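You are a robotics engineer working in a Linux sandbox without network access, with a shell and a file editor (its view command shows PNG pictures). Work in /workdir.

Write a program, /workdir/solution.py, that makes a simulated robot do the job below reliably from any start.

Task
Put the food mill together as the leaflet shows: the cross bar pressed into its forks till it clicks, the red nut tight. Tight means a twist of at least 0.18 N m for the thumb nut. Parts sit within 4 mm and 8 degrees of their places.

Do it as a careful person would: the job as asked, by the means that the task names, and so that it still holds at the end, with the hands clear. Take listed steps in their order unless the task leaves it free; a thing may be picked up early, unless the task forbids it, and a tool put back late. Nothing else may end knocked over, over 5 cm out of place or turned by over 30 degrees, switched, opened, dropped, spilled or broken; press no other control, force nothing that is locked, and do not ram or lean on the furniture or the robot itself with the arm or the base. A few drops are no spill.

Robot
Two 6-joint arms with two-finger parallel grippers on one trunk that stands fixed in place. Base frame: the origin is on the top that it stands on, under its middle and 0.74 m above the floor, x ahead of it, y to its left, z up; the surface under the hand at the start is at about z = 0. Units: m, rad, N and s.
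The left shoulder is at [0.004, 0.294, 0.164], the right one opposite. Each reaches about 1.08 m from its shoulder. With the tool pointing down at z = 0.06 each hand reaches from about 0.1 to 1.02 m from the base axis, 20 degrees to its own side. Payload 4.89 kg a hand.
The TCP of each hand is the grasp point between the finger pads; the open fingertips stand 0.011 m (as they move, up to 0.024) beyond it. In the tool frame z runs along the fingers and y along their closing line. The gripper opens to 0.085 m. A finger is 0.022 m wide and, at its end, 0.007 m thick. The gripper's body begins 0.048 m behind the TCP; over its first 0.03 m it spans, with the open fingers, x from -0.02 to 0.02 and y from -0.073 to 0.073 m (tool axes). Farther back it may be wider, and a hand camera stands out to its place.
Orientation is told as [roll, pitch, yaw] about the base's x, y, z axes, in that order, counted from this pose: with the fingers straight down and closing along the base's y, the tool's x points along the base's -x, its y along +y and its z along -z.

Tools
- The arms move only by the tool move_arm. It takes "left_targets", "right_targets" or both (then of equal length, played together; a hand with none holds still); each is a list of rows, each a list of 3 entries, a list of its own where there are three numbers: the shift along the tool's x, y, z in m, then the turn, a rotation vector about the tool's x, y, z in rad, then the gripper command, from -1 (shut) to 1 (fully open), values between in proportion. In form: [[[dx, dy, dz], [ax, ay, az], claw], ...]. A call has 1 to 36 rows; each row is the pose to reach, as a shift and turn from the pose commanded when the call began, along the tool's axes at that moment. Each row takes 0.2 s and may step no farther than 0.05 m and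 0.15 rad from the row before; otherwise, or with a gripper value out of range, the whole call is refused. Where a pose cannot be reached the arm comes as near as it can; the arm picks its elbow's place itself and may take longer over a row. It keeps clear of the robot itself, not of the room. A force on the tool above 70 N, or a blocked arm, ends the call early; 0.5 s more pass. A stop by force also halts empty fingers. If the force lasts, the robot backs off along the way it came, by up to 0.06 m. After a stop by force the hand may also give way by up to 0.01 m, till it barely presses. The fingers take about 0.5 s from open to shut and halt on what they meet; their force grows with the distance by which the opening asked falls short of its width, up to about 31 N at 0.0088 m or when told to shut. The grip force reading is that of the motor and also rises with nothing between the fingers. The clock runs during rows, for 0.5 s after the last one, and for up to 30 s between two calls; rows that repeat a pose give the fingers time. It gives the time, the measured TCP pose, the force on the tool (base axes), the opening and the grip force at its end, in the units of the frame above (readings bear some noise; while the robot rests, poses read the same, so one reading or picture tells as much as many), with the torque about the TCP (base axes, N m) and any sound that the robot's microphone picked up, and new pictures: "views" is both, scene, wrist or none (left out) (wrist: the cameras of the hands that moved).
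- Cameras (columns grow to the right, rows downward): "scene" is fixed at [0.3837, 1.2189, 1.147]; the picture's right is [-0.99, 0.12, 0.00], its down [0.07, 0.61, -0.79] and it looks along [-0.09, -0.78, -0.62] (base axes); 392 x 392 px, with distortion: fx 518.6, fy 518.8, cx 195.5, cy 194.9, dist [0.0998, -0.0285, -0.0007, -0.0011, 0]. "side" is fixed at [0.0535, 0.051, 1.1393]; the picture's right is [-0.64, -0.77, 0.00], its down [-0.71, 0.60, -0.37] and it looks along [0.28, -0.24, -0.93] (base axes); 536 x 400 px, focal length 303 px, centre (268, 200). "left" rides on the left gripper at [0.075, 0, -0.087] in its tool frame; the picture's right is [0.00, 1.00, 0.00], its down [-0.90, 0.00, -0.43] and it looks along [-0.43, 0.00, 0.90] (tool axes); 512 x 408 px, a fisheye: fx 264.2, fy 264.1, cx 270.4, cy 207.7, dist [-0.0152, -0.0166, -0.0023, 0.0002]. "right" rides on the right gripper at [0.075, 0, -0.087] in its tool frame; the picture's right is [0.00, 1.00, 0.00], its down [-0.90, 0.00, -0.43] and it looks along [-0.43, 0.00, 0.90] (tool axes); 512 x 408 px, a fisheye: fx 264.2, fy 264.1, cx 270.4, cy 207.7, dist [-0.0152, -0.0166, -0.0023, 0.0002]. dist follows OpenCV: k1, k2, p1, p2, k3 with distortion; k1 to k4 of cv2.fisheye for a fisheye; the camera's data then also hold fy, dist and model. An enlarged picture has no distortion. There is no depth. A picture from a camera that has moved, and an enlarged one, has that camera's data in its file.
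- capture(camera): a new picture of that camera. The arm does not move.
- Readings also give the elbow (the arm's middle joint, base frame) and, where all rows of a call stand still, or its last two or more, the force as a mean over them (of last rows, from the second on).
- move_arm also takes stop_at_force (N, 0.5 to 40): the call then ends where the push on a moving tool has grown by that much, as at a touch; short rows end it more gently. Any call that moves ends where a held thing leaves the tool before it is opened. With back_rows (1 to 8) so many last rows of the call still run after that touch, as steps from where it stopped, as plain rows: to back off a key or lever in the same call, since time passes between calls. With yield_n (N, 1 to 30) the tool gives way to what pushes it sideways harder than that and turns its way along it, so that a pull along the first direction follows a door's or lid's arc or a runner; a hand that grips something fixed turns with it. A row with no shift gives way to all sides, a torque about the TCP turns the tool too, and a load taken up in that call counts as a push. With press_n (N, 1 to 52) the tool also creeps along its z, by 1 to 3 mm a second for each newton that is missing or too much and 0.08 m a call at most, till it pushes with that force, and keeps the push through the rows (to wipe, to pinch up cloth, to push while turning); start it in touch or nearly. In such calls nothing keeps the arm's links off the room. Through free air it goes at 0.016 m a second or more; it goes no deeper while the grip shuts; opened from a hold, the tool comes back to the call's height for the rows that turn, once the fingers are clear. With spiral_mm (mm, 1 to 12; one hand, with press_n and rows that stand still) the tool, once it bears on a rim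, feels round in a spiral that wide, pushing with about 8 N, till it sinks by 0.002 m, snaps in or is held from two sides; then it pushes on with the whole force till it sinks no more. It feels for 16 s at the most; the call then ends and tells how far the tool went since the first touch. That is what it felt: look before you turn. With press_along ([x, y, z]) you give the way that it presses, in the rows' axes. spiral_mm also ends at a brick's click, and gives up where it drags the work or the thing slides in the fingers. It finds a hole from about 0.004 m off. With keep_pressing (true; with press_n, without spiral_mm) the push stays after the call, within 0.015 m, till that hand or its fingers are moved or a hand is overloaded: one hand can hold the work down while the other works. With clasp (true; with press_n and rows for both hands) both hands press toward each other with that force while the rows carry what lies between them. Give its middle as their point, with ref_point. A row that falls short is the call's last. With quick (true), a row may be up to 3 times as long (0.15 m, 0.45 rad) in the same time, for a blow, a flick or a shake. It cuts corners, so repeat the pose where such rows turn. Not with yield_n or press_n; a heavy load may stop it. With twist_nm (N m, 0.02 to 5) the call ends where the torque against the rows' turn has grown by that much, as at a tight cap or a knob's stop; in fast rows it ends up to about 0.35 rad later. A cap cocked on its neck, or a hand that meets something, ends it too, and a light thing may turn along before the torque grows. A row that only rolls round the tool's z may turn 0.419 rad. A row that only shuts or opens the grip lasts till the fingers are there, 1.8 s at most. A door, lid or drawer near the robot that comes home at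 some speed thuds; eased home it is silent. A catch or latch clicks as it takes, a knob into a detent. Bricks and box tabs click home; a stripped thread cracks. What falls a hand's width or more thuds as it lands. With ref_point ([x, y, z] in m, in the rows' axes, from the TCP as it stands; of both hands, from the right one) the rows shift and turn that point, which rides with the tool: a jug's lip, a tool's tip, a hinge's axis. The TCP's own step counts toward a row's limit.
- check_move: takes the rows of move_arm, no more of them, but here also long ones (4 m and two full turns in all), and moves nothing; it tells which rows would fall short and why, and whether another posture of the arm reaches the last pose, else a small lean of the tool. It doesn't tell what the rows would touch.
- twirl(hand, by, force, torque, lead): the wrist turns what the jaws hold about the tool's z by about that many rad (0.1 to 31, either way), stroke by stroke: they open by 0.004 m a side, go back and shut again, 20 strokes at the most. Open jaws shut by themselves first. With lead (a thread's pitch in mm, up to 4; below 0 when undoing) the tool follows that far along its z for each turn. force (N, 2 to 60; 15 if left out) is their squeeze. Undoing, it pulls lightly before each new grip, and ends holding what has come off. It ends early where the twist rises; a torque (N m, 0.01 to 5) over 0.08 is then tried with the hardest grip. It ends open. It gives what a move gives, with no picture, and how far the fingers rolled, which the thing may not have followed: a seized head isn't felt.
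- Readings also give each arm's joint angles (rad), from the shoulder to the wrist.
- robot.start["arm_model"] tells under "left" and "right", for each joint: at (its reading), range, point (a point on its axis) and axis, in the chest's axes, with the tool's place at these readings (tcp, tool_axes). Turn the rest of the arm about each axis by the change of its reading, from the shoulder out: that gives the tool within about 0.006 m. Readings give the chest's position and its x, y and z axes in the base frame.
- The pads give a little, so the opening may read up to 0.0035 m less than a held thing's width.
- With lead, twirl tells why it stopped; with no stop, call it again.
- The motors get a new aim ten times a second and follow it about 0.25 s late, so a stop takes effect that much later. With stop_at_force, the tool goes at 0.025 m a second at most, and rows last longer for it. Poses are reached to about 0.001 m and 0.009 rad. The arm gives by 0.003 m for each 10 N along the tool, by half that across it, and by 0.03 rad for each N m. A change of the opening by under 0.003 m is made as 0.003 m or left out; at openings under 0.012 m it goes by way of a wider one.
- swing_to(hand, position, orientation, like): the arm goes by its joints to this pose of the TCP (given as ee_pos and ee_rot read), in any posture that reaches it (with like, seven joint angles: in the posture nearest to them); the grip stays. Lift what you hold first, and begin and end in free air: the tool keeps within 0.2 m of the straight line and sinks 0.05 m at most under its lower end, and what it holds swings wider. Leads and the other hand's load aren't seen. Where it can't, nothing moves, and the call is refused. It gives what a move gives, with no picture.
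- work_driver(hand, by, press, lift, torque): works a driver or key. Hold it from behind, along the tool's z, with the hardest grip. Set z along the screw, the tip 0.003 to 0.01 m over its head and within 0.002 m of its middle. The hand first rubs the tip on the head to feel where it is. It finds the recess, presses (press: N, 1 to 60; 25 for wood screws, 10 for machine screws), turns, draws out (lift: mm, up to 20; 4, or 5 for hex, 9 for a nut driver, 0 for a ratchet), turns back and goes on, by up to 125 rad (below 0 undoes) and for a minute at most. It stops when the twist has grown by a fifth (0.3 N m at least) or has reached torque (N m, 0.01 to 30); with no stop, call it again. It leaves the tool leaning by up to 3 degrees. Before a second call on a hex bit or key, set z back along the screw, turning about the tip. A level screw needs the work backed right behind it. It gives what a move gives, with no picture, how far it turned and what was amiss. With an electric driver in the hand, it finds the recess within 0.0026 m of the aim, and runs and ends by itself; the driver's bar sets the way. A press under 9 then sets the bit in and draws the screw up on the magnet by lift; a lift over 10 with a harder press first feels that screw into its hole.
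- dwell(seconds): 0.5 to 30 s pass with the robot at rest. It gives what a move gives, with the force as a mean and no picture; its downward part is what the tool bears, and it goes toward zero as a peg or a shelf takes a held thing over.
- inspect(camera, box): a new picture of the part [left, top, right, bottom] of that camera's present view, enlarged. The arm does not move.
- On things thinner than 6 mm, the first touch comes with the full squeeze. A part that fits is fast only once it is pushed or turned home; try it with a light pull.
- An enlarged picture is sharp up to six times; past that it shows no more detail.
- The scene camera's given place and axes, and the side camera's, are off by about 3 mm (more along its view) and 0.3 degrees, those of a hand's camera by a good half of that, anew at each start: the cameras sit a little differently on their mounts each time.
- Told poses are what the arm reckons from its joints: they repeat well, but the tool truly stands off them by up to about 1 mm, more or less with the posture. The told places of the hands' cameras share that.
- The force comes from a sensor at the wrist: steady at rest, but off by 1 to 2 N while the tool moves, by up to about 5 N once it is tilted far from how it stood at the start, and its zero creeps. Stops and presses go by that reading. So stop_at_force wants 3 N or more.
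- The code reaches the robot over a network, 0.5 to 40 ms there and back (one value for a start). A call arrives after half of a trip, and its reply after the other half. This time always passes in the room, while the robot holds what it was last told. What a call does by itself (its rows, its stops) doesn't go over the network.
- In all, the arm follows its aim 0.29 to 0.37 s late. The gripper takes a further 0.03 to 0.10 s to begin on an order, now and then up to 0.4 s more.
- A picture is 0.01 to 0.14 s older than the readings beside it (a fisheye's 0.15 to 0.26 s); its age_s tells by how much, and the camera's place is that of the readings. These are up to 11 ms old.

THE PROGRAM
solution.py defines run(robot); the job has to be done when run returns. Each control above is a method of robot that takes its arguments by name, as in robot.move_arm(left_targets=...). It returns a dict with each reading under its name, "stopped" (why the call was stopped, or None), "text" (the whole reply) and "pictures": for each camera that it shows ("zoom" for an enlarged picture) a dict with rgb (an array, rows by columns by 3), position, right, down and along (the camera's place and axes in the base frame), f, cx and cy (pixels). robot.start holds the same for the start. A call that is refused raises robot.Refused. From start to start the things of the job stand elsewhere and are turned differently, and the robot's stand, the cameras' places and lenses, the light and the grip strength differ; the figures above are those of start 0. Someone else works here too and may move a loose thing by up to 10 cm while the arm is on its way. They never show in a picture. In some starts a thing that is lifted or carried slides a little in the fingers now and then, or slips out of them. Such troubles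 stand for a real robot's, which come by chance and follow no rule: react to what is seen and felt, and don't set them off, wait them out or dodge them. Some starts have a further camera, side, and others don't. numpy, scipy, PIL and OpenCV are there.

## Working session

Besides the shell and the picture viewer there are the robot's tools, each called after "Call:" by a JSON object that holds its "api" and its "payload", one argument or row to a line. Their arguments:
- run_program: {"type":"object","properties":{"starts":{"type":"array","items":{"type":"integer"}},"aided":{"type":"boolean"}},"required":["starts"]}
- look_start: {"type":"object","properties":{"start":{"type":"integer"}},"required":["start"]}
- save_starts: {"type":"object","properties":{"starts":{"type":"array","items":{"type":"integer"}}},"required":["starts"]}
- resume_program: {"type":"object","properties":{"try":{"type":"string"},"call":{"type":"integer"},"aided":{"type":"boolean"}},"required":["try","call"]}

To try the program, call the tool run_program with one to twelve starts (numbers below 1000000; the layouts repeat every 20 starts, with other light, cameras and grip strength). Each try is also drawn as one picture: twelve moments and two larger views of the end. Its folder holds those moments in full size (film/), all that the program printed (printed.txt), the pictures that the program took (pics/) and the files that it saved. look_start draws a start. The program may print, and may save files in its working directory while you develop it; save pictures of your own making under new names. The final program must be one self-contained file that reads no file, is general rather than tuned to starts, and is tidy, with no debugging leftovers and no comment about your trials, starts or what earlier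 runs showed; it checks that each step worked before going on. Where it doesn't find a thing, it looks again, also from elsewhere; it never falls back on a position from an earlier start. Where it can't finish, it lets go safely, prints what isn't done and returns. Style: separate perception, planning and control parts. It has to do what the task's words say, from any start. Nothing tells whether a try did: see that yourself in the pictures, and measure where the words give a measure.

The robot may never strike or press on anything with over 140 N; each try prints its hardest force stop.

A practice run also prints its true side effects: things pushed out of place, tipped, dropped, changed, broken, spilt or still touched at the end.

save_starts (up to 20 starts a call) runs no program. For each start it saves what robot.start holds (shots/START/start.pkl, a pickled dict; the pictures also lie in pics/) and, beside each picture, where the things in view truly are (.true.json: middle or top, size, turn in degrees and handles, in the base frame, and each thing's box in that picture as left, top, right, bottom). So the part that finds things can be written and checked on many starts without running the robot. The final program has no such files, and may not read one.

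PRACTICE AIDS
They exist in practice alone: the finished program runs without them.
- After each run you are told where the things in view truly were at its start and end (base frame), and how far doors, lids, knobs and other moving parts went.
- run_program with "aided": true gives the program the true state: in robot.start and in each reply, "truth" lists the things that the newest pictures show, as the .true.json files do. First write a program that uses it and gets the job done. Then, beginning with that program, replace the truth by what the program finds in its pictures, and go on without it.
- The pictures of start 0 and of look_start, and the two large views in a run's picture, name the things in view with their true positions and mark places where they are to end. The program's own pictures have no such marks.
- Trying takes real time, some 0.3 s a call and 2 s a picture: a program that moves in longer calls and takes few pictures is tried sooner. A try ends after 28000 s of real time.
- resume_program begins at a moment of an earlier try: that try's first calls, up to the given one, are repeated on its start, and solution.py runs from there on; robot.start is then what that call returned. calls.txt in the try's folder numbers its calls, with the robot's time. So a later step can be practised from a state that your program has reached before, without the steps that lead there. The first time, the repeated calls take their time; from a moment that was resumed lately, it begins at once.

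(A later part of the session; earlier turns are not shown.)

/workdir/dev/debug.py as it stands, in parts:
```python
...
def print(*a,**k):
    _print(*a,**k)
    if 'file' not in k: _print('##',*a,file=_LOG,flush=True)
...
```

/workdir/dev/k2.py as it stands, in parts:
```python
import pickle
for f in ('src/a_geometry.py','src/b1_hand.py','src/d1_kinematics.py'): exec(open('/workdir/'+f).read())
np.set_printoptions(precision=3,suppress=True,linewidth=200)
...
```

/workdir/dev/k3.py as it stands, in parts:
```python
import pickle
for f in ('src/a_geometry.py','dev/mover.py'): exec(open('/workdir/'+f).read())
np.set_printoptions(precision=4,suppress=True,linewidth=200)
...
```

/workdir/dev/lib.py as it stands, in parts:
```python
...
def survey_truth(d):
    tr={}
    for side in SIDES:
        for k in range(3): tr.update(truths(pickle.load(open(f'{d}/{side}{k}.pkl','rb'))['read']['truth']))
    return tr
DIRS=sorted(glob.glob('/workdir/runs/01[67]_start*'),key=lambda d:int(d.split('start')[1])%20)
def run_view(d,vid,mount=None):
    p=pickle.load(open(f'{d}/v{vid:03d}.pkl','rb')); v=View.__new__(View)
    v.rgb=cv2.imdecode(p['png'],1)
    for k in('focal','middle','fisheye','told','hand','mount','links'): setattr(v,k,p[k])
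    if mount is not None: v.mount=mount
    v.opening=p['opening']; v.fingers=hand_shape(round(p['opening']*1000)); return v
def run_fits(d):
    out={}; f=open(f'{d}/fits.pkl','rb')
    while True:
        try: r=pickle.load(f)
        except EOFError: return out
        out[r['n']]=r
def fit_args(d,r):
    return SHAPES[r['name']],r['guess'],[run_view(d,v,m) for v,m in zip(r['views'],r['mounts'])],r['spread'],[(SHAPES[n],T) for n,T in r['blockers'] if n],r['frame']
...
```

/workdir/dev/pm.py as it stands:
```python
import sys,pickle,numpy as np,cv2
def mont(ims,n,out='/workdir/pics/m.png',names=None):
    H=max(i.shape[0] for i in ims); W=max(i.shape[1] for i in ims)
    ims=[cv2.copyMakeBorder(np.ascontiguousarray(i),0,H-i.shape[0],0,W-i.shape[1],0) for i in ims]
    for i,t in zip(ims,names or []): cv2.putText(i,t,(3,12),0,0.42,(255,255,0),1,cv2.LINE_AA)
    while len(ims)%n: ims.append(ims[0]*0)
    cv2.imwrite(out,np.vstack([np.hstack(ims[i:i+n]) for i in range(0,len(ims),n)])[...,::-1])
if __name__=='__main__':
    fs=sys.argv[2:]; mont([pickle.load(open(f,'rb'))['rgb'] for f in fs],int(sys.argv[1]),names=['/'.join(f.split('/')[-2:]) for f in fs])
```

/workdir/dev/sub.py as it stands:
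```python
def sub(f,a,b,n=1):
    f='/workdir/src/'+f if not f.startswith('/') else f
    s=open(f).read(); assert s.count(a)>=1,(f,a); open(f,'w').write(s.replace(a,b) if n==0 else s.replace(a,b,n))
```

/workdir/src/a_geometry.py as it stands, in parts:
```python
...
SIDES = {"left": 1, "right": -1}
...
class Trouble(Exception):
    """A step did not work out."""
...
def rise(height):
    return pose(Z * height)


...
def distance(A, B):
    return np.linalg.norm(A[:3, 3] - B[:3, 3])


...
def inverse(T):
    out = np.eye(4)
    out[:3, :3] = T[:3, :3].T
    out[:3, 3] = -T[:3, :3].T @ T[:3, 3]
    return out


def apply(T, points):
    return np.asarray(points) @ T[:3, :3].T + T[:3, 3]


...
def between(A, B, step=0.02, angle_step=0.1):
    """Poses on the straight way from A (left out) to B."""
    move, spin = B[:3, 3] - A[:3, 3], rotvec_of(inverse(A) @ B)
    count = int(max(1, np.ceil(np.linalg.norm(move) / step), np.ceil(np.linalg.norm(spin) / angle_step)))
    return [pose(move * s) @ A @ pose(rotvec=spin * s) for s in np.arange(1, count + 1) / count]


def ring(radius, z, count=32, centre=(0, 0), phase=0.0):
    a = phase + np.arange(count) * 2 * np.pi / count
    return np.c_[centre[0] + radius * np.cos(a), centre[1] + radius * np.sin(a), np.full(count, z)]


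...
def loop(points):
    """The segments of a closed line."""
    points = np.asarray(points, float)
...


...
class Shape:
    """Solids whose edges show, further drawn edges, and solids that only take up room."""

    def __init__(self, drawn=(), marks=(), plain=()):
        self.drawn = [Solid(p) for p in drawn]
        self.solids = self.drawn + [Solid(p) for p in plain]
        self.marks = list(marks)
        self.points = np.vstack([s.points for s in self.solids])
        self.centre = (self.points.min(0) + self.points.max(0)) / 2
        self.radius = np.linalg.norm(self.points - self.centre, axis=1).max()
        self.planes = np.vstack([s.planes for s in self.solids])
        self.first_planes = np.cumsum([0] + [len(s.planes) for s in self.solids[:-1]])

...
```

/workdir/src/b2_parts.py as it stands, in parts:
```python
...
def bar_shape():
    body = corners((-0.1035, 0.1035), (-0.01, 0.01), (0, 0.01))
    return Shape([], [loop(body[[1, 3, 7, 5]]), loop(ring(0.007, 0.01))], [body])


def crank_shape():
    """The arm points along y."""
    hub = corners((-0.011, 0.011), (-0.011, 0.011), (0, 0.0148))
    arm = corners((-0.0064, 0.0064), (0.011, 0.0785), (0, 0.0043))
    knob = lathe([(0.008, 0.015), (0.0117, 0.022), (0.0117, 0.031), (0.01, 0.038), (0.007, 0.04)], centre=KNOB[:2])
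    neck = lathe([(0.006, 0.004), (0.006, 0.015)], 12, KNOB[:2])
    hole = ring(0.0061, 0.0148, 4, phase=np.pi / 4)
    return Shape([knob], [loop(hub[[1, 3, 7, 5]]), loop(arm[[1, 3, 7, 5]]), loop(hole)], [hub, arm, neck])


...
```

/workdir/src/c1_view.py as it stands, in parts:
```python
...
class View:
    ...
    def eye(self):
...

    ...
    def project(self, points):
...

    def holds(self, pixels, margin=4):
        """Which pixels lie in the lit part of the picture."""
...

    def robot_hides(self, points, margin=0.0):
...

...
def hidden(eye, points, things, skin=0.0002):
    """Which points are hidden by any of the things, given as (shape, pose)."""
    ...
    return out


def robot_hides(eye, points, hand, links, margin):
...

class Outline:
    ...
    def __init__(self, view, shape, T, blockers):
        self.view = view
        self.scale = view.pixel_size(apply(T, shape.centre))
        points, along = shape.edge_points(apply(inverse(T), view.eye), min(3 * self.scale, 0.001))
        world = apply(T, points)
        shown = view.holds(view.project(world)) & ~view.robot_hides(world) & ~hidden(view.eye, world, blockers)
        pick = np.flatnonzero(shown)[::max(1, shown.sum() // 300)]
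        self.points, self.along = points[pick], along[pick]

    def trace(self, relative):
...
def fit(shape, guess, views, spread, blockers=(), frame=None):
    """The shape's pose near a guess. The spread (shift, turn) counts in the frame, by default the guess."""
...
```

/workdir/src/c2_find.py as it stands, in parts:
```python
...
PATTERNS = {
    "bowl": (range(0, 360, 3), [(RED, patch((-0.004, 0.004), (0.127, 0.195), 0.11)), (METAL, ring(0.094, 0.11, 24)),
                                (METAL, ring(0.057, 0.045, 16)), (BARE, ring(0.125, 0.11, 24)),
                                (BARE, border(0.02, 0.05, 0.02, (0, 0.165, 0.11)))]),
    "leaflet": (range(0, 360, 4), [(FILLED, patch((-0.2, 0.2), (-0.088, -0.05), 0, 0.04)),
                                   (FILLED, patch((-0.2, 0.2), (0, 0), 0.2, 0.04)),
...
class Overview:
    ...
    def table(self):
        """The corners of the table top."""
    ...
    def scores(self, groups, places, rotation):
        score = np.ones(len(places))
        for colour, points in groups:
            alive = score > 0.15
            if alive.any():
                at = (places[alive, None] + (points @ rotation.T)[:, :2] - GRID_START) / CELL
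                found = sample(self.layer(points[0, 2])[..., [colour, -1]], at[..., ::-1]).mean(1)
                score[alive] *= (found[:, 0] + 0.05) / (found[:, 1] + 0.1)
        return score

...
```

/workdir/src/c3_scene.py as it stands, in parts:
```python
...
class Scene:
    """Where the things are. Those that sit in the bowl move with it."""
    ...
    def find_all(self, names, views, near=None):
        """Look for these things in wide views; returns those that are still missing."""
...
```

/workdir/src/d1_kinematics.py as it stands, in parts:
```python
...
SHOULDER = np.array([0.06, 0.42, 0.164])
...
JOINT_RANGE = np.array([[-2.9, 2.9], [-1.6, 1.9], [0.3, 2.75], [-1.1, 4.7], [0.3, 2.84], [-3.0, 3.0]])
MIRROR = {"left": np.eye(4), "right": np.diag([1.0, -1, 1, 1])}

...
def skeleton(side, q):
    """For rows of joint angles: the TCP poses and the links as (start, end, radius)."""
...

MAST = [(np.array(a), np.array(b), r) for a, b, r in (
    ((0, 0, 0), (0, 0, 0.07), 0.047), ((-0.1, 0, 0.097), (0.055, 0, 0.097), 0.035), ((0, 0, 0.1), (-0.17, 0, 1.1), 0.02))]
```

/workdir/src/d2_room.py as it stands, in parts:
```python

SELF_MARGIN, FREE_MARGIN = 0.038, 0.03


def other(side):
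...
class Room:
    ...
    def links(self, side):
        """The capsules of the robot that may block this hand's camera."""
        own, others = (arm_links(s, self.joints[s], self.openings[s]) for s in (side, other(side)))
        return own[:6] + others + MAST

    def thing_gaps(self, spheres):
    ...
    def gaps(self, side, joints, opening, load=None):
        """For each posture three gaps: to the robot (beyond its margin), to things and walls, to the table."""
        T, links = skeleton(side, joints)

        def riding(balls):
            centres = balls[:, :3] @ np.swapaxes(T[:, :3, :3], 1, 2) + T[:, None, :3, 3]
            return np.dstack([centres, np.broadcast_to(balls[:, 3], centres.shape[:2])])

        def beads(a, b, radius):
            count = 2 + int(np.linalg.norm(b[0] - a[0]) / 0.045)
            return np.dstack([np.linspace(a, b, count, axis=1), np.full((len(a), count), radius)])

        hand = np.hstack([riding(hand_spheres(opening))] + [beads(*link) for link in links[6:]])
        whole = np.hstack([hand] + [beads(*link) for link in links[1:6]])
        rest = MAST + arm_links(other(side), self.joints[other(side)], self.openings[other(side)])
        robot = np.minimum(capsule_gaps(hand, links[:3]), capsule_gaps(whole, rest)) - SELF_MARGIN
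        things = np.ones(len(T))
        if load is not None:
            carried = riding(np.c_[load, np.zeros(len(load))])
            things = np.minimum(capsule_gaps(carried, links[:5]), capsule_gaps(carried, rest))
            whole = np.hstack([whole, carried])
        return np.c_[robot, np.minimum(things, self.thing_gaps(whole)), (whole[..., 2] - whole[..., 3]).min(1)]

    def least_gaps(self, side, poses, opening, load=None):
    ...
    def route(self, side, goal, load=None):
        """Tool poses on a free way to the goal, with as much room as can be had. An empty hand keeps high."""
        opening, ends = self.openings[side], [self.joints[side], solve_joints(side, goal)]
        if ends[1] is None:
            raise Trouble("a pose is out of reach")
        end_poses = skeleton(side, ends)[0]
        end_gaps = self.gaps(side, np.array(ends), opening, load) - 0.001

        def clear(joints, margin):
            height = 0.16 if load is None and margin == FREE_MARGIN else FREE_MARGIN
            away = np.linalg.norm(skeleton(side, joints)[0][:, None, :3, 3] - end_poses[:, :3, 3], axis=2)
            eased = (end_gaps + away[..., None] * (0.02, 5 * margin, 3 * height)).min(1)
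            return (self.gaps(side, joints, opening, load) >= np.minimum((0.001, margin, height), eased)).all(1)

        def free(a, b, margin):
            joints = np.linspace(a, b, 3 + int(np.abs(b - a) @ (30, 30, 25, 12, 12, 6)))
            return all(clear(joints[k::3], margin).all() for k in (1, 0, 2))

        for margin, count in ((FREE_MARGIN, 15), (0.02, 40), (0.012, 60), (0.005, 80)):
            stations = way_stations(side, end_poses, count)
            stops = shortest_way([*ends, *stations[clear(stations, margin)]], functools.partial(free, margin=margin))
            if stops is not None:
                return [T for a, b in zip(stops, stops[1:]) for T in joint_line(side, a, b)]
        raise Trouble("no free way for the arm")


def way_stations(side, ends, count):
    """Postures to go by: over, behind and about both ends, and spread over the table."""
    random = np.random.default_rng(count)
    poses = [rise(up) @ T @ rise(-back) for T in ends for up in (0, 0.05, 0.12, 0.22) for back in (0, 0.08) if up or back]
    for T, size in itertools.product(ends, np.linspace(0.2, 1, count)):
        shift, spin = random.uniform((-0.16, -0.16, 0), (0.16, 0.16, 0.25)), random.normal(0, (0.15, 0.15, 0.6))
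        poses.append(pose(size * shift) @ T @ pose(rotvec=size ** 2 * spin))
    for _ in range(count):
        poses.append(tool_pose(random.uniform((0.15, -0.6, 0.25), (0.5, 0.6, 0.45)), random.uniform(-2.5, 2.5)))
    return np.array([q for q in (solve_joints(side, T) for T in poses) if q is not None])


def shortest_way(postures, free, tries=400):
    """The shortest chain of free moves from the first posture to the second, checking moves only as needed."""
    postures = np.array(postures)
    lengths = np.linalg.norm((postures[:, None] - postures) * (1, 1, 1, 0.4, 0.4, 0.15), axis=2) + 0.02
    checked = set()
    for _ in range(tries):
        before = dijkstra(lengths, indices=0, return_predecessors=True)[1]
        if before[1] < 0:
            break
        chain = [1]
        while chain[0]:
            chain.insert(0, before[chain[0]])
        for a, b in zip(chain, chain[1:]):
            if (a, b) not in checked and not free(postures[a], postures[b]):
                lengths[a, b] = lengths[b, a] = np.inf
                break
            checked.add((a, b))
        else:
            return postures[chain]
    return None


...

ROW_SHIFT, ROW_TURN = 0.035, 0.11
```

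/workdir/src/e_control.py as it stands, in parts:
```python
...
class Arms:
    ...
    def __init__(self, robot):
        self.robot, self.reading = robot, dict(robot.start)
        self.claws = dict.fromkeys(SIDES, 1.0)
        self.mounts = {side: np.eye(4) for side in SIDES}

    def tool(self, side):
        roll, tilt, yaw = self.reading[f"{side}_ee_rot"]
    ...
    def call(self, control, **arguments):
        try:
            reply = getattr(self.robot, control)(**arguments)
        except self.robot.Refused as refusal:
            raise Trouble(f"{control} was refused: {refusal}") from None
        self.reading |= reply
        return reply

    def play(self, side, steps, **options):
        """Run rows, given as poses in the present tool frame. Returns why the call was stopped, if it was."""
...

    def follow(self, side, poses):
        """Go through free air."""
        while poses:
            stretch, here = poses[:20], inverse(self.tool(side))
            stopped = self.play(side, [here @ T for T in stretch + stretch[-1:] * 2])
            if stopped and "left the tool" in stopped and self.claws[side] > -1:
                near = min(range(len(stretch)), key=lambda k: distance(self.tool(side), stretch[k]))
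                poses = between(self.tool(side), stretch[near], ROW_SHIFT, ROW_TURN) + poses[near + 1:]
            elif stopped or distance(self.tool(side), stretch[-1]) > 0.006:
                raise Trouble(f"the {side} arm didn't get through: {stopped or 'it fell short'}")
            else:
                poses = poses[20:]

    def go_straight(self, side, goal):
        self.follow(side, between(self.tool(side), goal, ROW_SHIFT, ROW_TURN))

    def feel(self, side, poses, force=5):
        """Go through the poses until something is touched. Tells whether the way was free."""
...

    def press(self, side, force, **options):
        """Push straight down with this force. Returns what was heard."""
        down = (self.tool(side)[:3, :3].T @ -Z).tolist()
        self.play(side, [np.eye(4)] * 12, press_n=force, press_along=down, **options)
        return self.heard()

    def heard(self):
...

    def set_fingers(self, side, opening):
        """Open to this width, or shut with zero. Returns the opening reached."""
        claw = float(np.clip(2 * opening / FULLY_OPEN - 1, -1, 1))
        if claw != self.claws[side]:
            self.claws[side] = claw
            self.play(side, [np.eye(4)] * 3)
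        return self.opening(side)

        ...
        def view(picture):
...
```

```bash
cd /workdir; python - <<'E'
exec(open('/workdir/dev/sub.py').read())
# control
sub('e_control.py','''        self.mounts = {side: np.eye(4) for side in SIDES}
''','''        self.mounts = {side: np.eye(4) for side in SIDES}
        self.sounds = []
''')
sub('e_control.py','''        self.reading |= reply
        return reply
''','''        self.reading |= reply
        self.sounds += re.findall(r"\\w+", " ".join(re.findall(r"^heard: (.*)$", reply["text"], re.MULTILINE)))
        return reply
''')
s=open('/workdir/src/e_control.py').read()
a=s.index('    def follow('); b=s.index('    def go_straight(')
s=s[:a]+'''    def follow(self, side, poses):
        """Go through free air. A stretch that ends short, as it does after a push, is taken up once more."""
        again = False
        while poses:
            stretch, here = poses[:20], inverse(self.tool(side))
            stopped = self.play(side, [here @ T for T in stretch + stretch[-1:] * 2])
            if self.claws[side] == -1 and "left the tool" in (stopped or ""):
                raise Trouble(f"something slipped out of the {side} hand")
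            if not stopped and distance(self.tool(side), stretch[-1]) < 0.005:
                poses, again = poses[20:], False
            elif again or (stopped and "left the tool" not in stopped):
                raise Trouble(f"the {side} arm didn't get through: {stopped or 'it fell short'}")
            else:
                near = min(range(len(stretch)), key=lambda k: distance(self.tool(side), stretch[k]))
                poses, again = between(self.tool(side), stretch[near], ROW_SHIFT, ROW_TURN) + poses[near + 1:], True

'''+s[b:]
a=s.index('    def press('); b=s.index('    def set_fingers(')
s=s[:a]+'''    def press(self, side, force, **options):
        """Push straight down with this force."""
        down = (self.tool(side)[:3, :3].T @ -Z).tolist()
        self.play(side, [np.eye(4)] * 12, press_n=force, press_along=down, **options)

'''+s[b:]
open('/workdir/src/e_control.py','w').write(s)

# room
sub('d1_kinematics.py','''



MAST = [(np.array(a), np.array(b), r) for a, b, r in (
    ((0, 0, 0), (0, 0, 0.07), 0.047), ((-0.1, 0, 0.097), (0.055, 0, 0.097), 0.035), ((0, 0, 0.1), (-0.17, 0, 1.1), 0.02))]
''','\n')
sub('d1_kinematics.py','''MIRROR = {''','''MAST = [(0 * Z, 0.07 * Z, 0.047), (0.097 * Z - 0.1 * X, 0.097 * Z + 0.055 * X, 0.035), (0.1 * Z, 1.1 * Z - 0.17 * X, 0.02)]
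FLANGES = [(SHOULDER * (1, sign, 0), SHOULDER * (1, sign, 0.2), 0.085) for sign in SIDES.values()]
MIRROR = {''')
sub('d2_room.py','return own[:6] + others + MAST','return own[:6] + others + MAST + FLANGES')
sub('d2_room.py','''        whole = np.hstack([hand] + [beads(*link) for link in links[1:6]])
''','''        whole = np.hstack([hand] + [beads(*link) for link in links[2:6]])
''')
sub('d2_room.py','''            whole = np.hstack([whole, carried])
        return np.c_[robot, np.minimum(things, self.thing_gaps(whole)), (whole[..., 2] - whole[..., 3]).min(1)]
''','''            hand, whole = np.hstack([hand, carried]), np.hstack([whole, carried])
        return np.c_[robot, np.minimum(things, self.thing_gaps(whole)), (hand[..., 2] - hand[..., 3]).min(1)]
''')
sub('d2_room.py','''        """Tool poses on a free way to the goal, with as much room as can be had. An empty hand keeps high."""
''','''        """Tool poses on a free way to the goal, with as much room as can be had.

        An empty hand keeps high. A load stays low where it can, so that it wouldn't fall far.
        """
''')
sub('d2_room.py','''            stations = way_stations(side, end_poses, count)
            stops = shortest_way([*ends, *stations[clear(stations, margin)]], functools.partial(free, margin=margin))
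''','''            stations = way_stations(side, ends, count)
            stations = np.vstack([ends, stations[clear(stations, margin)]])
            tolls = 1 + 40 * (load is not None) * np.maximum(self.gaps(side, stations, opening, load)[:, 2] - 0.04, 0)
            stops = shortest_way(stations, tolls, functools.partial(free, margin=margin))
''')
sub('d2_room.py','''def way_stations(side, ends, count):
    """Postures to go by: over, behind and about both ends, and spread over the table."""
    random = np.random.default_rng(count)
    poses = [rise(up) @ T @ rise(-back) for T in ends for up in (0, 0.05, 0.12, 0.22) for back in (0, 0.08) if up or back]
''','''def way_stations(side, end_joints, count):
    """Postures to go by: over, behind and about both ends, between them, and spread over the table."""
    random = np.random.default_rng(count)
    line = skeleton(side, np.linspace(*end_joints, 9))[0]
    ends = line[[0, -1]]
    poses = [rise(up) @ T @ rise(-back) for T in ends for up in (0, 0.05, 0.12, 0.22) for back in (0, 0.08) if up or back]
    poses += [rise(ends[:, 2, 3].min() + up - T[2, 3]) @ T for T in line[1:-1] for up in (0.012, 0.05, 0.1, 0.16)]
''')
sub('d2_room.py','''def shortest_way(postures, free, tries=400):
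    """The shortest chain of free moves from the first posture to the second, checking moves only as needed."""
    postures = np.array(postures)
    lengths = np.linalg.norm((postures[:, None] - postures) * (1, 1, 1, 0.4, 0.4, 0.15), axis=2) + 0.02
''','''def shortest_way(postures, tolls, free, tries=600):
    """The cheapest chain of free moves from the first posture to the second, checking moves only as needed."""
    lengths = np.linalg.norm((postures[:, None] - postures) * (1, 1, 1, 0.4, 0.4, 0.15), axis=2) + 0.02
    lengths *= tolls[:, None] + tolls
''')
sub('d2_room.py','''

ROW_SHIFT, ROW_TURN = 0.035, 0.11
''','')
sub('d2_room.py','SELF_MARGIN, FREE_MARGIN = 0.038, 0.03\n','SELF_MARGIN, FREE_MARGIN = 0.038, 0.03\nROW_SHIFT, ROW_TURN = 0.035, 0.11\n')
sub('c2_find.py','''                score[alive] *= (found[:, 0] + 0.05) / (found[:, 1] + 0.1)
''','''                score[alive] *= (found[:, 0] + 0.05) / (found[:, 1] + 0.1) * (found[:, 1] + 0.05) ** 0.15
''')
E
cat > dev/t16.py <<'E'
# the finder on all first surveys of the whole tries, against the truth of the same layout
exec(open('/workdir/dev/lib.py').read())
TR={int(d.split('start')[1])%20:survey_truth(d) for d in DIRS}
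for d in sys.argv[1:]:
    n=len(next(iter(run_fits(d).values()))['views'])
    vs=[run_view(d,k) for k in range(n)]
    for v in vs: v.links=list(v.links)+FLANGES
    t=time.time(); s=Scene(); miss=s.find_all(list(PATTERNS),vs); tr=TR[int(d.split('start')[1])%20]
    print(d[-7:],'%.0fs'%(time.time()-t),'miss',miss,{n:int(distance(T,tr[n])*1e3) for n,T in s.things.items() if n in tr and distance(T,tr[n])>0.008})
E
(OMP_NUM_THREADS=1 python dev/t16.py runs/023_* runs/024_start4* > /tmp/a.txt &  OMP_NUM_THREADS=1 python dev/t16.py runs/024_start5* > /tmp/b.txt; wait); cat /tmp/a.txt /tmp/b.txt
```

```text
start44 40s miss [] {}
start46 40s miss [] {}
start48 43s miss [] {}
start50 26s miss [] {}
start45 29s miss [] {}
start47 26s miss [] {}
start49 28s miss [] {}
start51 40s miss [] {}
start52 40s miss [] {}
start53 35s miss [] {}
start54 31s miss ['stand', 'paddle'] {}
start55 26s miss [] {}
start56 27s miss [] {}
start57 24s miss [] {}
start58 26s miss [] {}
start59 25s miss [] {'paddle': 15}
```

```bash
cd /workdir; python - <<'E'
exec(open('/workdir/dev/sub.py').read())
sub('b2_parts.py','''    return Shape([], [loop(body[[1, 3, 7, 5]]), loop(ring(0.007, 0.01))], [body])''',
'''    return Shape([body], [loop(ring(0.007, z)) for z in (0, 0.01)])''')
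sub('b2_parts.py','''    hole = ring(0.0061, 0.0148, 4, phase=np.pi / 4)
    return Shape([knob], [loop(hub[[1, 3, 7, 5]]), loop(arm[[1, 3, 7, 5]]), loop(hole)], [hub, arm, neck])''',
'''    return Shape([knob, hub, arm], [loop(ring(0.0061, z, 4, phase=np.pi / 4)) for z in (0, 0.0148)], [neck])''')
sub('c1_view.py','''        shown = view.holds(view.project(world)) & ~view.robot_hides(world) & ~hidden(view.eye, world, blockers)
''','''        shown = view.holds(view.project(world)) & ~view.robot_hides(world) & ~hidden(view.eye, world, blockers)
        if shape.shadowed:
            shown &= world[:, 2] > apply(T, shape.points)[:, 2].min() + 0.001
''')
sub('a_geometry.py','''    def __init__(self, drawn=(), marks=(), plain=()):
''','''    shadowed = False

    def __init__(self, drawn=(), marks=(), plain=()):
''')
E
cat > dev/t17.py <<'E'
exec(open('/workdir/dev/lib.py').read())
import collections
res=collections.defaultdict(list)
for d in sys.argv[1:]:
    for r in run_fits(d).values():
        if r['name'] in('bar','crank') and len(r['views'])==2 and r['support']>0.6 and r['spread'][2]<=0.001:
            s,g,vs,sp,bl,fr=fit_args(d,r); row=[r['support']]
            for sh in(False,True):
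                s.shadowed=sh; f=fit(s,g,vs,sp,bl,fr); row+=[f.support,distance(f.pose,r['pose'])*1e3]
            res[r['name'],'hand' if fr is not None else 'table' if g[2,3]<0.02 else 'seat'].append(row)
for k,v in res.items(): print(k,len(v),np.mean(v,0).round(2),np.min(v,0).round(2),np.max(v,0).round(2))
E
OMP_NUM_THREADS=1 python dev/t17.py runs/023_* runs/024_start5[3489]
```

```text
('bar', 'table') 18 [0.99 0.99 0.06 0.99 0.04] [0.97 0.97 0.   0.97 0.  ] [0.99 1.   0.64 1.   0.48]
('bar', 'hand') 9 [0.85 0.85 0.07 0.85 0.05] [0.65 0.65 0.   0.65 0.  ] [0.98 0.94 0.38 0.96 0.21]
('bar', 'seat') 24 [0.88 0.85 0.21 0.87 0.1 ] [0.73 0.72 0.   0.72 0.  ] [0.95 0.94 1.18 0.95 1.18]
('crank', 'table') 20 [0.92 0.88 0.2  0.89 0.1 ] [0.88 0.82 0.02 0.84 0.01] [0.96 0.93 1.24 0.95 0.75]
('crank', 'hand') 8 [0.84 0.83 0.15 0.83 0.1 ] [0.75 0.73 0.04 0.73 0.02] [0.91 0.9  0.55 0.9  0.36]
('crank', 'seat') 8 [0.83 0.81 0.16 0.81 0.18] [0.74 0.72 0.03 0.72 0.04] [0.89 0.86 0.51 0.86 0.61]
```

```bash
cd /workdir; ls; ls src dev; wc -l src/*.py; cat src/a_geometry.py src/b1_hand.py src/b2_parts.py
```

```text
__pycache__
dev
pics
runs
shots
solution.py
src
start0
dev:
base.py
build.sh
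c1.py
debug.py
dims.py
exp.sh
h1.py
k1.py
k2.py
k3.py
lg.sh
lib.py
mast.py
meas.py
mont.py
mover.py
pm.py
rf.py
sf.py
sub.py
t1.py
t10.py
t11.py
t12.py
t13.py
t14.py
t15.py
t16.py
t17.py
t2.py
t3.py
t4.py
t5.py
t6.py
t7.py
t8.py
t9.py
topviews.py
x_pull.py

src:
a_geometry.py
b1_hand.py
b2_parts.py
c1_view.py
c2_find.py
c3_scene.py
d1_kinematics.py
d2_room.py
d3_plans.py
e_control.py
f_job.py
  213 src/a_geometry.py
   40 src/b1_hand.py
   78 src/b2_parts.py
  227 src/c1_view.py
  139 src/c2_find.py
  131 src/c3_scene.py
   67 src/d1_kinematics.py
  166 src/d2_room.py
  236 src/d3_plans.py
  105 src/e_control.py
  363 src/f_job.py
 1765 total
"""Put a food mill together with two arms.

The order is the leaflet's: sieve disc, paddle, cross bar, crank, thumb nut.
The file has five parts: geometry, perception, planning, control and the job.
Poses are 4 x 4 matrices in the base frame; units are m, rad and N.
"""
import functools
import itertools
import re
from dataclasses import dataclass, replace

import cv2
import numpy as np
from scipy.sparse.csgraph import dijkstra
from scipy.spatial import ConvexHull
from scipy.spatial.transform import Rotation

X, Y, Z = np.eye(3)
SIDES = {"left": 1, "right": -1}
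rad = np.radians


class Trouble(Exception):
    """A step did not work out."""


# =============================================================================
# Geometry
# =============================================================================

def pose(position=(0, 0, 0), rotvec=(0, 0, 0)):
    T = np.eye(4)
    T[:3, :3] = cv2.Rodrigues(np.array(rotvec, float))[0]
    T[:3, 3] = position
    return T


def turn(axis, angle):
    return pose(rotvec=axis * angle)


def rise(height):
    return pose(Z * height)


def upright(T, height=0.0):
    """The pose stood level at that height."""
    return pose((T[0, 3], T[1, 3], height), yaw_of(T) * Z)


def distance(A, B):
    return np.linalg.norm(A[:3, 3] - B[:3, 3])


def angle_between(A, B):
    return np.arccos(np.clip(((A[:3, :3] * B[:3, :3]).sum() - 1) / 2, -1, 1))


def inverse(T):
    out = np.eye(4)
    out[:3, :3] = T[:3, :3].T
    out[:3, 3] = -T[:3, :3].T @ T[:3, 3]
    return out


def apply(T, points):
    return np.asarray(points) @ T[:3, :3].T + T[:3, 3]


def rotvec_of(T):
    return Rotation.from_matrix(T[:3, :3]).as_rotvec()


def tool_pose(position, yaw=0.0, tilt=0.0, roll=0.0):
    """Fingers down at zero angles; a tilt swings the camera's side of the hand upward."""
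    T = pose(position)
    T[:3, :3] = Rotation.from_euler("xyz", (roll, tilt, yaw)).as_matrix() * (-1, 1, -1)
    return T


def yaw_of(T):
    return np.arctan2(T[1, 0] - T[0, 1], T[0, 0] + T[1, 1])


def lean_of(T):
    return np.arccos(np.clip(T[2, 2], -1, 1))


def wrap(angle, period=2 * np.pi):
    return (angle + period / 2) % period - period / 2


def unit(vectors):
    return vectors / np.maximum(np.linalg.norm(vectors, axis=-1, keepdims=True), 1e-12)


def between(A, B, step=0.02, angle_step=0.1):
    """Poses on the straight way from A (left out) to B."""
    move, spin = B[:3, 3] - A[:3, 3], rotvec_of(inverse(A) @ B)
    count = int(max(1, np.ceil(np.linalg.norm(move) / step), np.ceil(np.linalg.norm(spin) / angle_step)))
    return [pose(move * s) @ A @ pose(rotvec=spin * s) for s in np.arange(1, count + 1) / count]


def ring(radius, z, count=32, centre=(0, 0), phase=0.0):
    a = phase + np.arange(count) * 2 * np.pi / count
    return np.c_[centre[0] + radius * np.cos(a), centre[1] + radius * np.sin(a), np.full(count, z)]


def corners(xs, ys, zs):
    return np.array(list(itertools.product(xs, ys, zs)), float)


def lathe(profile, count=32, centre=(0, 0)):
    """Points of a round body from its (radius, z) profile."""
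    return np.vstack([ring(r, z, count, centre) for r, z in profile])


def loop(points):
    """The segments of a closed line."""
    points = np.asarray(points, float)
    return np.stack([points, np.roll(points, -1, 0)], 1)


def sight_gap(eye, points, spot):
    """How near the lines from the eye to the points pass by a spot."""
    rays = points - eye
    share = (rays @ (spot - eye) / np.einsum("ij,ij->i", rays, rays)).clip(0, 1)
    return np.linalg.norm(eye - spot + share[:, None] * rays, axis=1)


def segment_gap(a, b, c, d):
    """The distance between the segments ab and cd; all four broadcast."""
    u, v, w = b - a, d - c, a - c
    uu, uv, vv, uw, vw = ((p * q).sum(-1) for p, q in ((u, u), (u, v), (v, v), (u, w), (v, w)))
    s = ((uv * vw - vv * uw) / (uu * vv - uv ** 2 + 1e-12)).clip(0, 1)
    t = ((uv * s + vw) / (vv + 1e-12)).clip(0, 1)
    s = ((uv * t - uw) / (uu + 1e-12)).clip(0, 1)
    return np.linalg.norm(w + s[..., None] * u - t[..., None] * v, axis=-1)


class Solid:
    """A convex body, given by its corner points."""

    def __init__(self, points):
        hull = ConvexHull(points)
        self.points = hull.points[hull.vertices]
        box = np.vstack([np.c_[np.eye(3), -self.points.max(0)], np.c_[-np.eye(3), self.points.min(0)]])
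        self.planes = np.unique(np.vstack([hull.equations, box]).round(7), axis=0)
        face, k = np.nonzero(hull.neighbors > np.arange(len(hull.neighbors))[:, None])
        normals = hull.equations[np.c_[face, hull.neighbors[face, k]], :3]
        ends = np.c_[hull.simplices[face, (k + 1) % 3], hull.simplices[face, (k + 2) % 3]]
        bend = np.arccos(np.clip((normals[:, 0] * normals[:, 1]).sum(1), -1, 1))
        real = bend > 1e-3
        self.edges, self.normals, self.sharp = hull.points[ends[real]], normals[real], bend[real] > rad(50)

    def outline(self, eye):
        """The edges that show from the eye: the contour and the sharp ones in front."""
        facing = (self.normals * (eye - self.edges[:, :1])).sum(2) > 0
        return self.edges[(facing[:, 0] != facing[:, 1]) | (self.sharp & facing.any(1))]

    def hides(self, eye, points, skin):
        """Which of the points lie behind or inside the body."""
        start = self.planes[:, :3] @ eye + self.planes[:, 3] + skin
        slope = (points - eye) @ self.planes[:, :3].T
        cross = -start / np.where(np.abs(slope) < 1e-12, 1e-12, slope)
        enter = np.where(slope < 0, cross, 0).max(1).clip(0)
        return enter < np.where(slope >= 0, cross, 1).min(1).clip(None, 1)


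class Shape:
    """Solids whose edges show, further drawn edges, and solids that only take up room."""

    shadowed = False

    def __init__(self, drawn=(), marks=(), plain=()):
        self.drawn = [Solid(p) for p in drawn]
        self.solids = self.drawn + [Solid(p) for p in plain]
        self.marks = list(marks)
        self.points = np.vstack([s.points for s in self.solids])
        self.centre = (self.points.min(0) + self.points.max(0)) / 2
        self.radius = np.linalg.norm(self.points - self.centre, axis=1).max()
        self.planes = np.vstack([s.planes for s in self.solids])
        self.first_planes = np.cumsum([0] + [len(s.planes) for s in self.solids[:-1]])

    def cloud(self):
        """Points about a centimetre apart that stand for the body."""
        spokes = [np.linspace(s.points, s.points.mean(0), 12).reshape(-1, 3) for s in self.solids]
        points = np.vstack([self.points] + spokes)
        return points[np.unique((points / 0.012).round(), axis=0, return_index=True)[1]]

    def hides(self, eye, points, skin=0.0002):
        hidden = np.zeros(len(points), bool)
        near = np.flatnonzero(sight_gap(eye, points, self.centre) < self.radius - skin)
        if len(near):
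            hidden[near] = np.any([s.hides(eye, points[near], skin) for s in self.solids], 0)
        return hidden

    def gap(self, points):
        """A lower bound of each point's distance from the body."""
        return np.maximum.reduceat(points @ self.planes[:, :3].T + self.planes[:, 3], self.first_planes, 1).min(1)

    def edge_points(self, eye, spacing):
        """Evenly spaced points on the edges seen from the eye, and the edges' directions."""
        edges = np.vstack([s.outline(eye) for s in self.drawn] + self.marks)
        step = edges[:, 1] - edges[:, 0]
        ends = np.cumsum(np.linalg.norm(step, axis=1))
        at = np.arange(spacing / 2, ends[-1], spacing)
        k = np.searchsorted(ends, at)
        along = unit(step[k])
        points = edges[k, 1] - along * (ends[k] - at)[:, None]
        shown = ~self.hides(eye, points)
        return points[shown], along[shown]


# =============================================================================
# Models of the hand and the things
# =============================================================================

FULLY_OPEN = 0.085
CAMERA_PLACE, CAMERA_AXIS = np.array([0.075, 0, -0.088]), np.array([-0.4304, 0, 0.9026])


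def tip_reach(opening):
    """How far the fingertips stand beyond the TCP."""
    return np.sqrt(0.057 ** 2 - (opening / 2 - 0.006) ** 2) - 0.033


@functools.lru_cache(None)
def hand_shape(opening_mm):
    """The gripper in the tool frame, as it blocks the hand camera's view."""
    opening = opening_mm / 1000
    inner, tip, knuckle = opening / 2, tip_reach(opening), -0.06 - 0.3 * opening
    pad = corners((-0.0118, 0.0118), (inner - 0.0002, inner + 0.0078), (tip - 0.04, tip + 0.001))
    back = corners((-0.01, 0.01), (inner + 0.004, inner + 0.014), (tip - 0.04, tip - 0.004))
    links = np.vstack([corners((-0.015, 0.015), (inner + 0.001, inner + 0.02), [tip - 0.036]),
                       corners((-0.021, 0.021), (inner, inner + 0.034), [tip - 0.045]),
                       corners((-0.021, 0.021), [0.004], [-0.07]),
                       corners((-0.021, 0.021), [0.064 + 0.1 * opening], (knuckle + 0.006, knuckle - 0.01))])
    palm = corners((-0.021, 0.021), (-0.03, 0.03), (-0.1, -0.055))
    return Shape(plain=[palm] + [p * (1, s, 1) for p in (pad, back, links) for s in (1, -1)])


def hand_spheres(opening):
    """The gripper in the tool frame as rows of x, y, z and radius."""
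    inner, tip, knuckle = opening / 2, tip_reach(opening), -0.064 - 0.22 * opening
    finger = [(x, inner + 0.004, tip - 0.0045, 0.0045) for x in (-0.007, 0, 0.007)]
    finger += [(x, inner + 0.0065, tip - z, 0.007) for x in (-0.005, 0.005) for z in (0.012, 0.021, 0.03)]
    finger += [(0, inner + 0.008, tip - 0.046, 0.015), (0, inner + 0.021, tip - 0.054, 0.016),
               (0, inner / 2 + 0.037, (tip - 0.054 + knuckle) / 2, 0.02), (0, 0.05 + 0.06 * opening, knuckle, 0.021)]
    body = [(0, 0, -0.075, 0.03), (-0.042, 0, -0.099, 0.028), (0.08, 0, -0.097, 0.023), (0.052, 0, -0.112, 0.012)]
    return np.vstack([body, finger, np.array(finger) * (1, -1, 1, 1)])



# The parts stand on their own z = 0, with their axis (or hole) on z.
KNOB = np.array([0, 0.069, 0.028])


def bowl_shape():
    """The forks lie on x, the handle points along y."""
    profile = [(0.05, 0.041), (0.05, 0.0437), (0.066, 0.041), (0.0625, 0.044), (0.0947, 0.115), (0.0985, 0.115)]
    rings = [ring(r, z, 24) for r, z in profile]
    shell = [np.vstack([points[[k, k - 1]] for points in rings[layer]])
             for k in range(24) for layer in (slice(0, 4), slice(2, 6))]
    rims = [loop(ring(r, z, 48)) for r, z in ((0.05, 0.044), (0.0622, 0.0445), (0.0947, 0.115), (0.0985, 0.115))]
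    cheek = np.vstack([corners((0.091, 0.104), (0.0134, 0.015), [0.128]),
                       corners((0.091, 0.104), (0.0104, 0.015), (0.116, 0.122))])
    end = np.vstack([corners((0.107, 0.109), (-0.015, 0.015), [0.128]),
                     corners((0.104, 0.109), (-0.015, 0.015), (0.116, 0.122))])
    forks = [p * (sx, sy, 1) for p, flips in ((cheek, (1, -1)), (end, (1,))) for sx in (1, -1) for sy in flips]
    handle = corners((-0.011, 0.011), (0.12, 0.2), (0.101, 0.115))
    neck = corners((-0.008, 0.008), (0.097, 0.12), (0.106, 0.11))
    leg = np.vstack([ring(0.008, 0, 8, (0.11, 0)), ring(0.008, 0.012, 8, (0.11, 0)), ring(0.004, 0.075, 8, (0.082, 0))])
    legs = [apply(turn(Z, rad(a)), leg) for a in (30, 150, 270)]
    beds = [corners((s * 0.091, s * 0.109), (-0.015, 0.015), (0.112, 0.116)) for s in (1, -1)]
    return Shape(forks + [handle], rims, shell + legs + beds + [neck])


def disc_shape():
    pin = lathe([(0.005, 0.003), (0.005, 0.023), (0.003, 0.027)])
    return Shape([pin], [loop(ring(0.061, 0.003, 48))], [lathe([(0.061, 0), (0.061, 0.003)], 24)])


def paddle_shape():
    a = rad(np.arange(0, 121, 20))
    rim = np.c_[0.056 * np.cos(a), 0.056 * np.sin(a), np.linspace(0.003, 0.025, 7)]
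    root = rim * (0.17, 0.17, 1)
    line = np.vstack([root[0], rim, root[-1]])
    plates = [np.vstack([rim[k:k + 3], root[k:k + 3]]) for k in (0, 2, 4)]
    plates = [np.vstack([p - 0.0008 * Z, p - 0.003 * Z]) for p in plates]
    hub = lathe([(0.0104, 0), (0.0104, 0.029), (0.006, 0.032)])
    shaft = lathe([(0.0061, 0.03), (0.0061, 0.085)])
    square = np.vstack([corners((-0.004, 0.004), (-0.004, 0.004), (0.085, 0.096)),
                        corners((-0.0027, 0.0027), (-0.0027, 0.0027), [0.0994])])
    thread = lathe([(0.003, 0.0994), (0.003, 0.1103), (0.002, 0.112)])
    marks = [loop(line)[:-1] * (s, s, 1) for s in (1, -1)] + [loop(ring(0.002, 0.112))]
    return Shape([hub, shaft, square, thread], marks, [p * (s, s, 1) for p in plates for s in (1, -1)])


def bar_shape():
    body = corners((-0.1035, 0.1035), (-0.01, 0.01), (0, 0.01))
    return Shape([body], [loop(ring(0.007, z)) for z in (0, 0.01)])


def crank_shape():
    """The arm points along y."""
    hub = corners((-0.011, 0.011), (-0.011, 0.011), (0, 0.0148))
    arm = corners((-0.0064, 0.0064), (0.011, 0.0785), (0, 0.0043))
    knob = lathe([(0.008, 0.015), (0.0117, 0.022), (0.0117, 0.031), (0.01, 0.038), (0.007, 0.04)], centre=KNOB[:2])
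    neck = lathe([(0.006, 0.004), (0.006, 0.015)], 12, KNOB[:2])
    return Shape([knob, hub, arm], [loop(ring(0.0061, z, 4, phase=np.pi / 4)) for z in (0, 0.0148)], [neck])


def nut_shape():
    flutes = np.cos(np.arange(72) * np.pi / 3)[:, None]
    rim = ring(1, 0, 72) * (0.0129 + 0.0006 * flutes)
    marks = [loop(line + z * Z) for line in (rim, ring(0.0031, 0)) for z in (0, 0.016)]
    return Shape([], marks, [lathe([(0.0127, 0), (0.0127, 0.016)], 12)])


def stand_shape():
    return Shape([corners((-0.04, 0.04), (-0.04, 0.04), (0, 0.014))], [], [lathe([(0.005, 0.014), (0.005, 0.032)], 8)])


def leaflet_shape():
    return Shape([np.vstack([corners((-0.21, 0.21), (-0.0965, 0.0965), [0]), corners((-0.21, 0.21), [0], [0.265])])])


SHAPES = {"bowl": bowl_shape(), "disc": disc_shape(), "paddle": paddle_shape(), "bar": bar_shape(),
          "crank": crank_shape(), "nut": nut_shape(), "stand": stand_shape(), "leaflet": leaflet_shape()}
```

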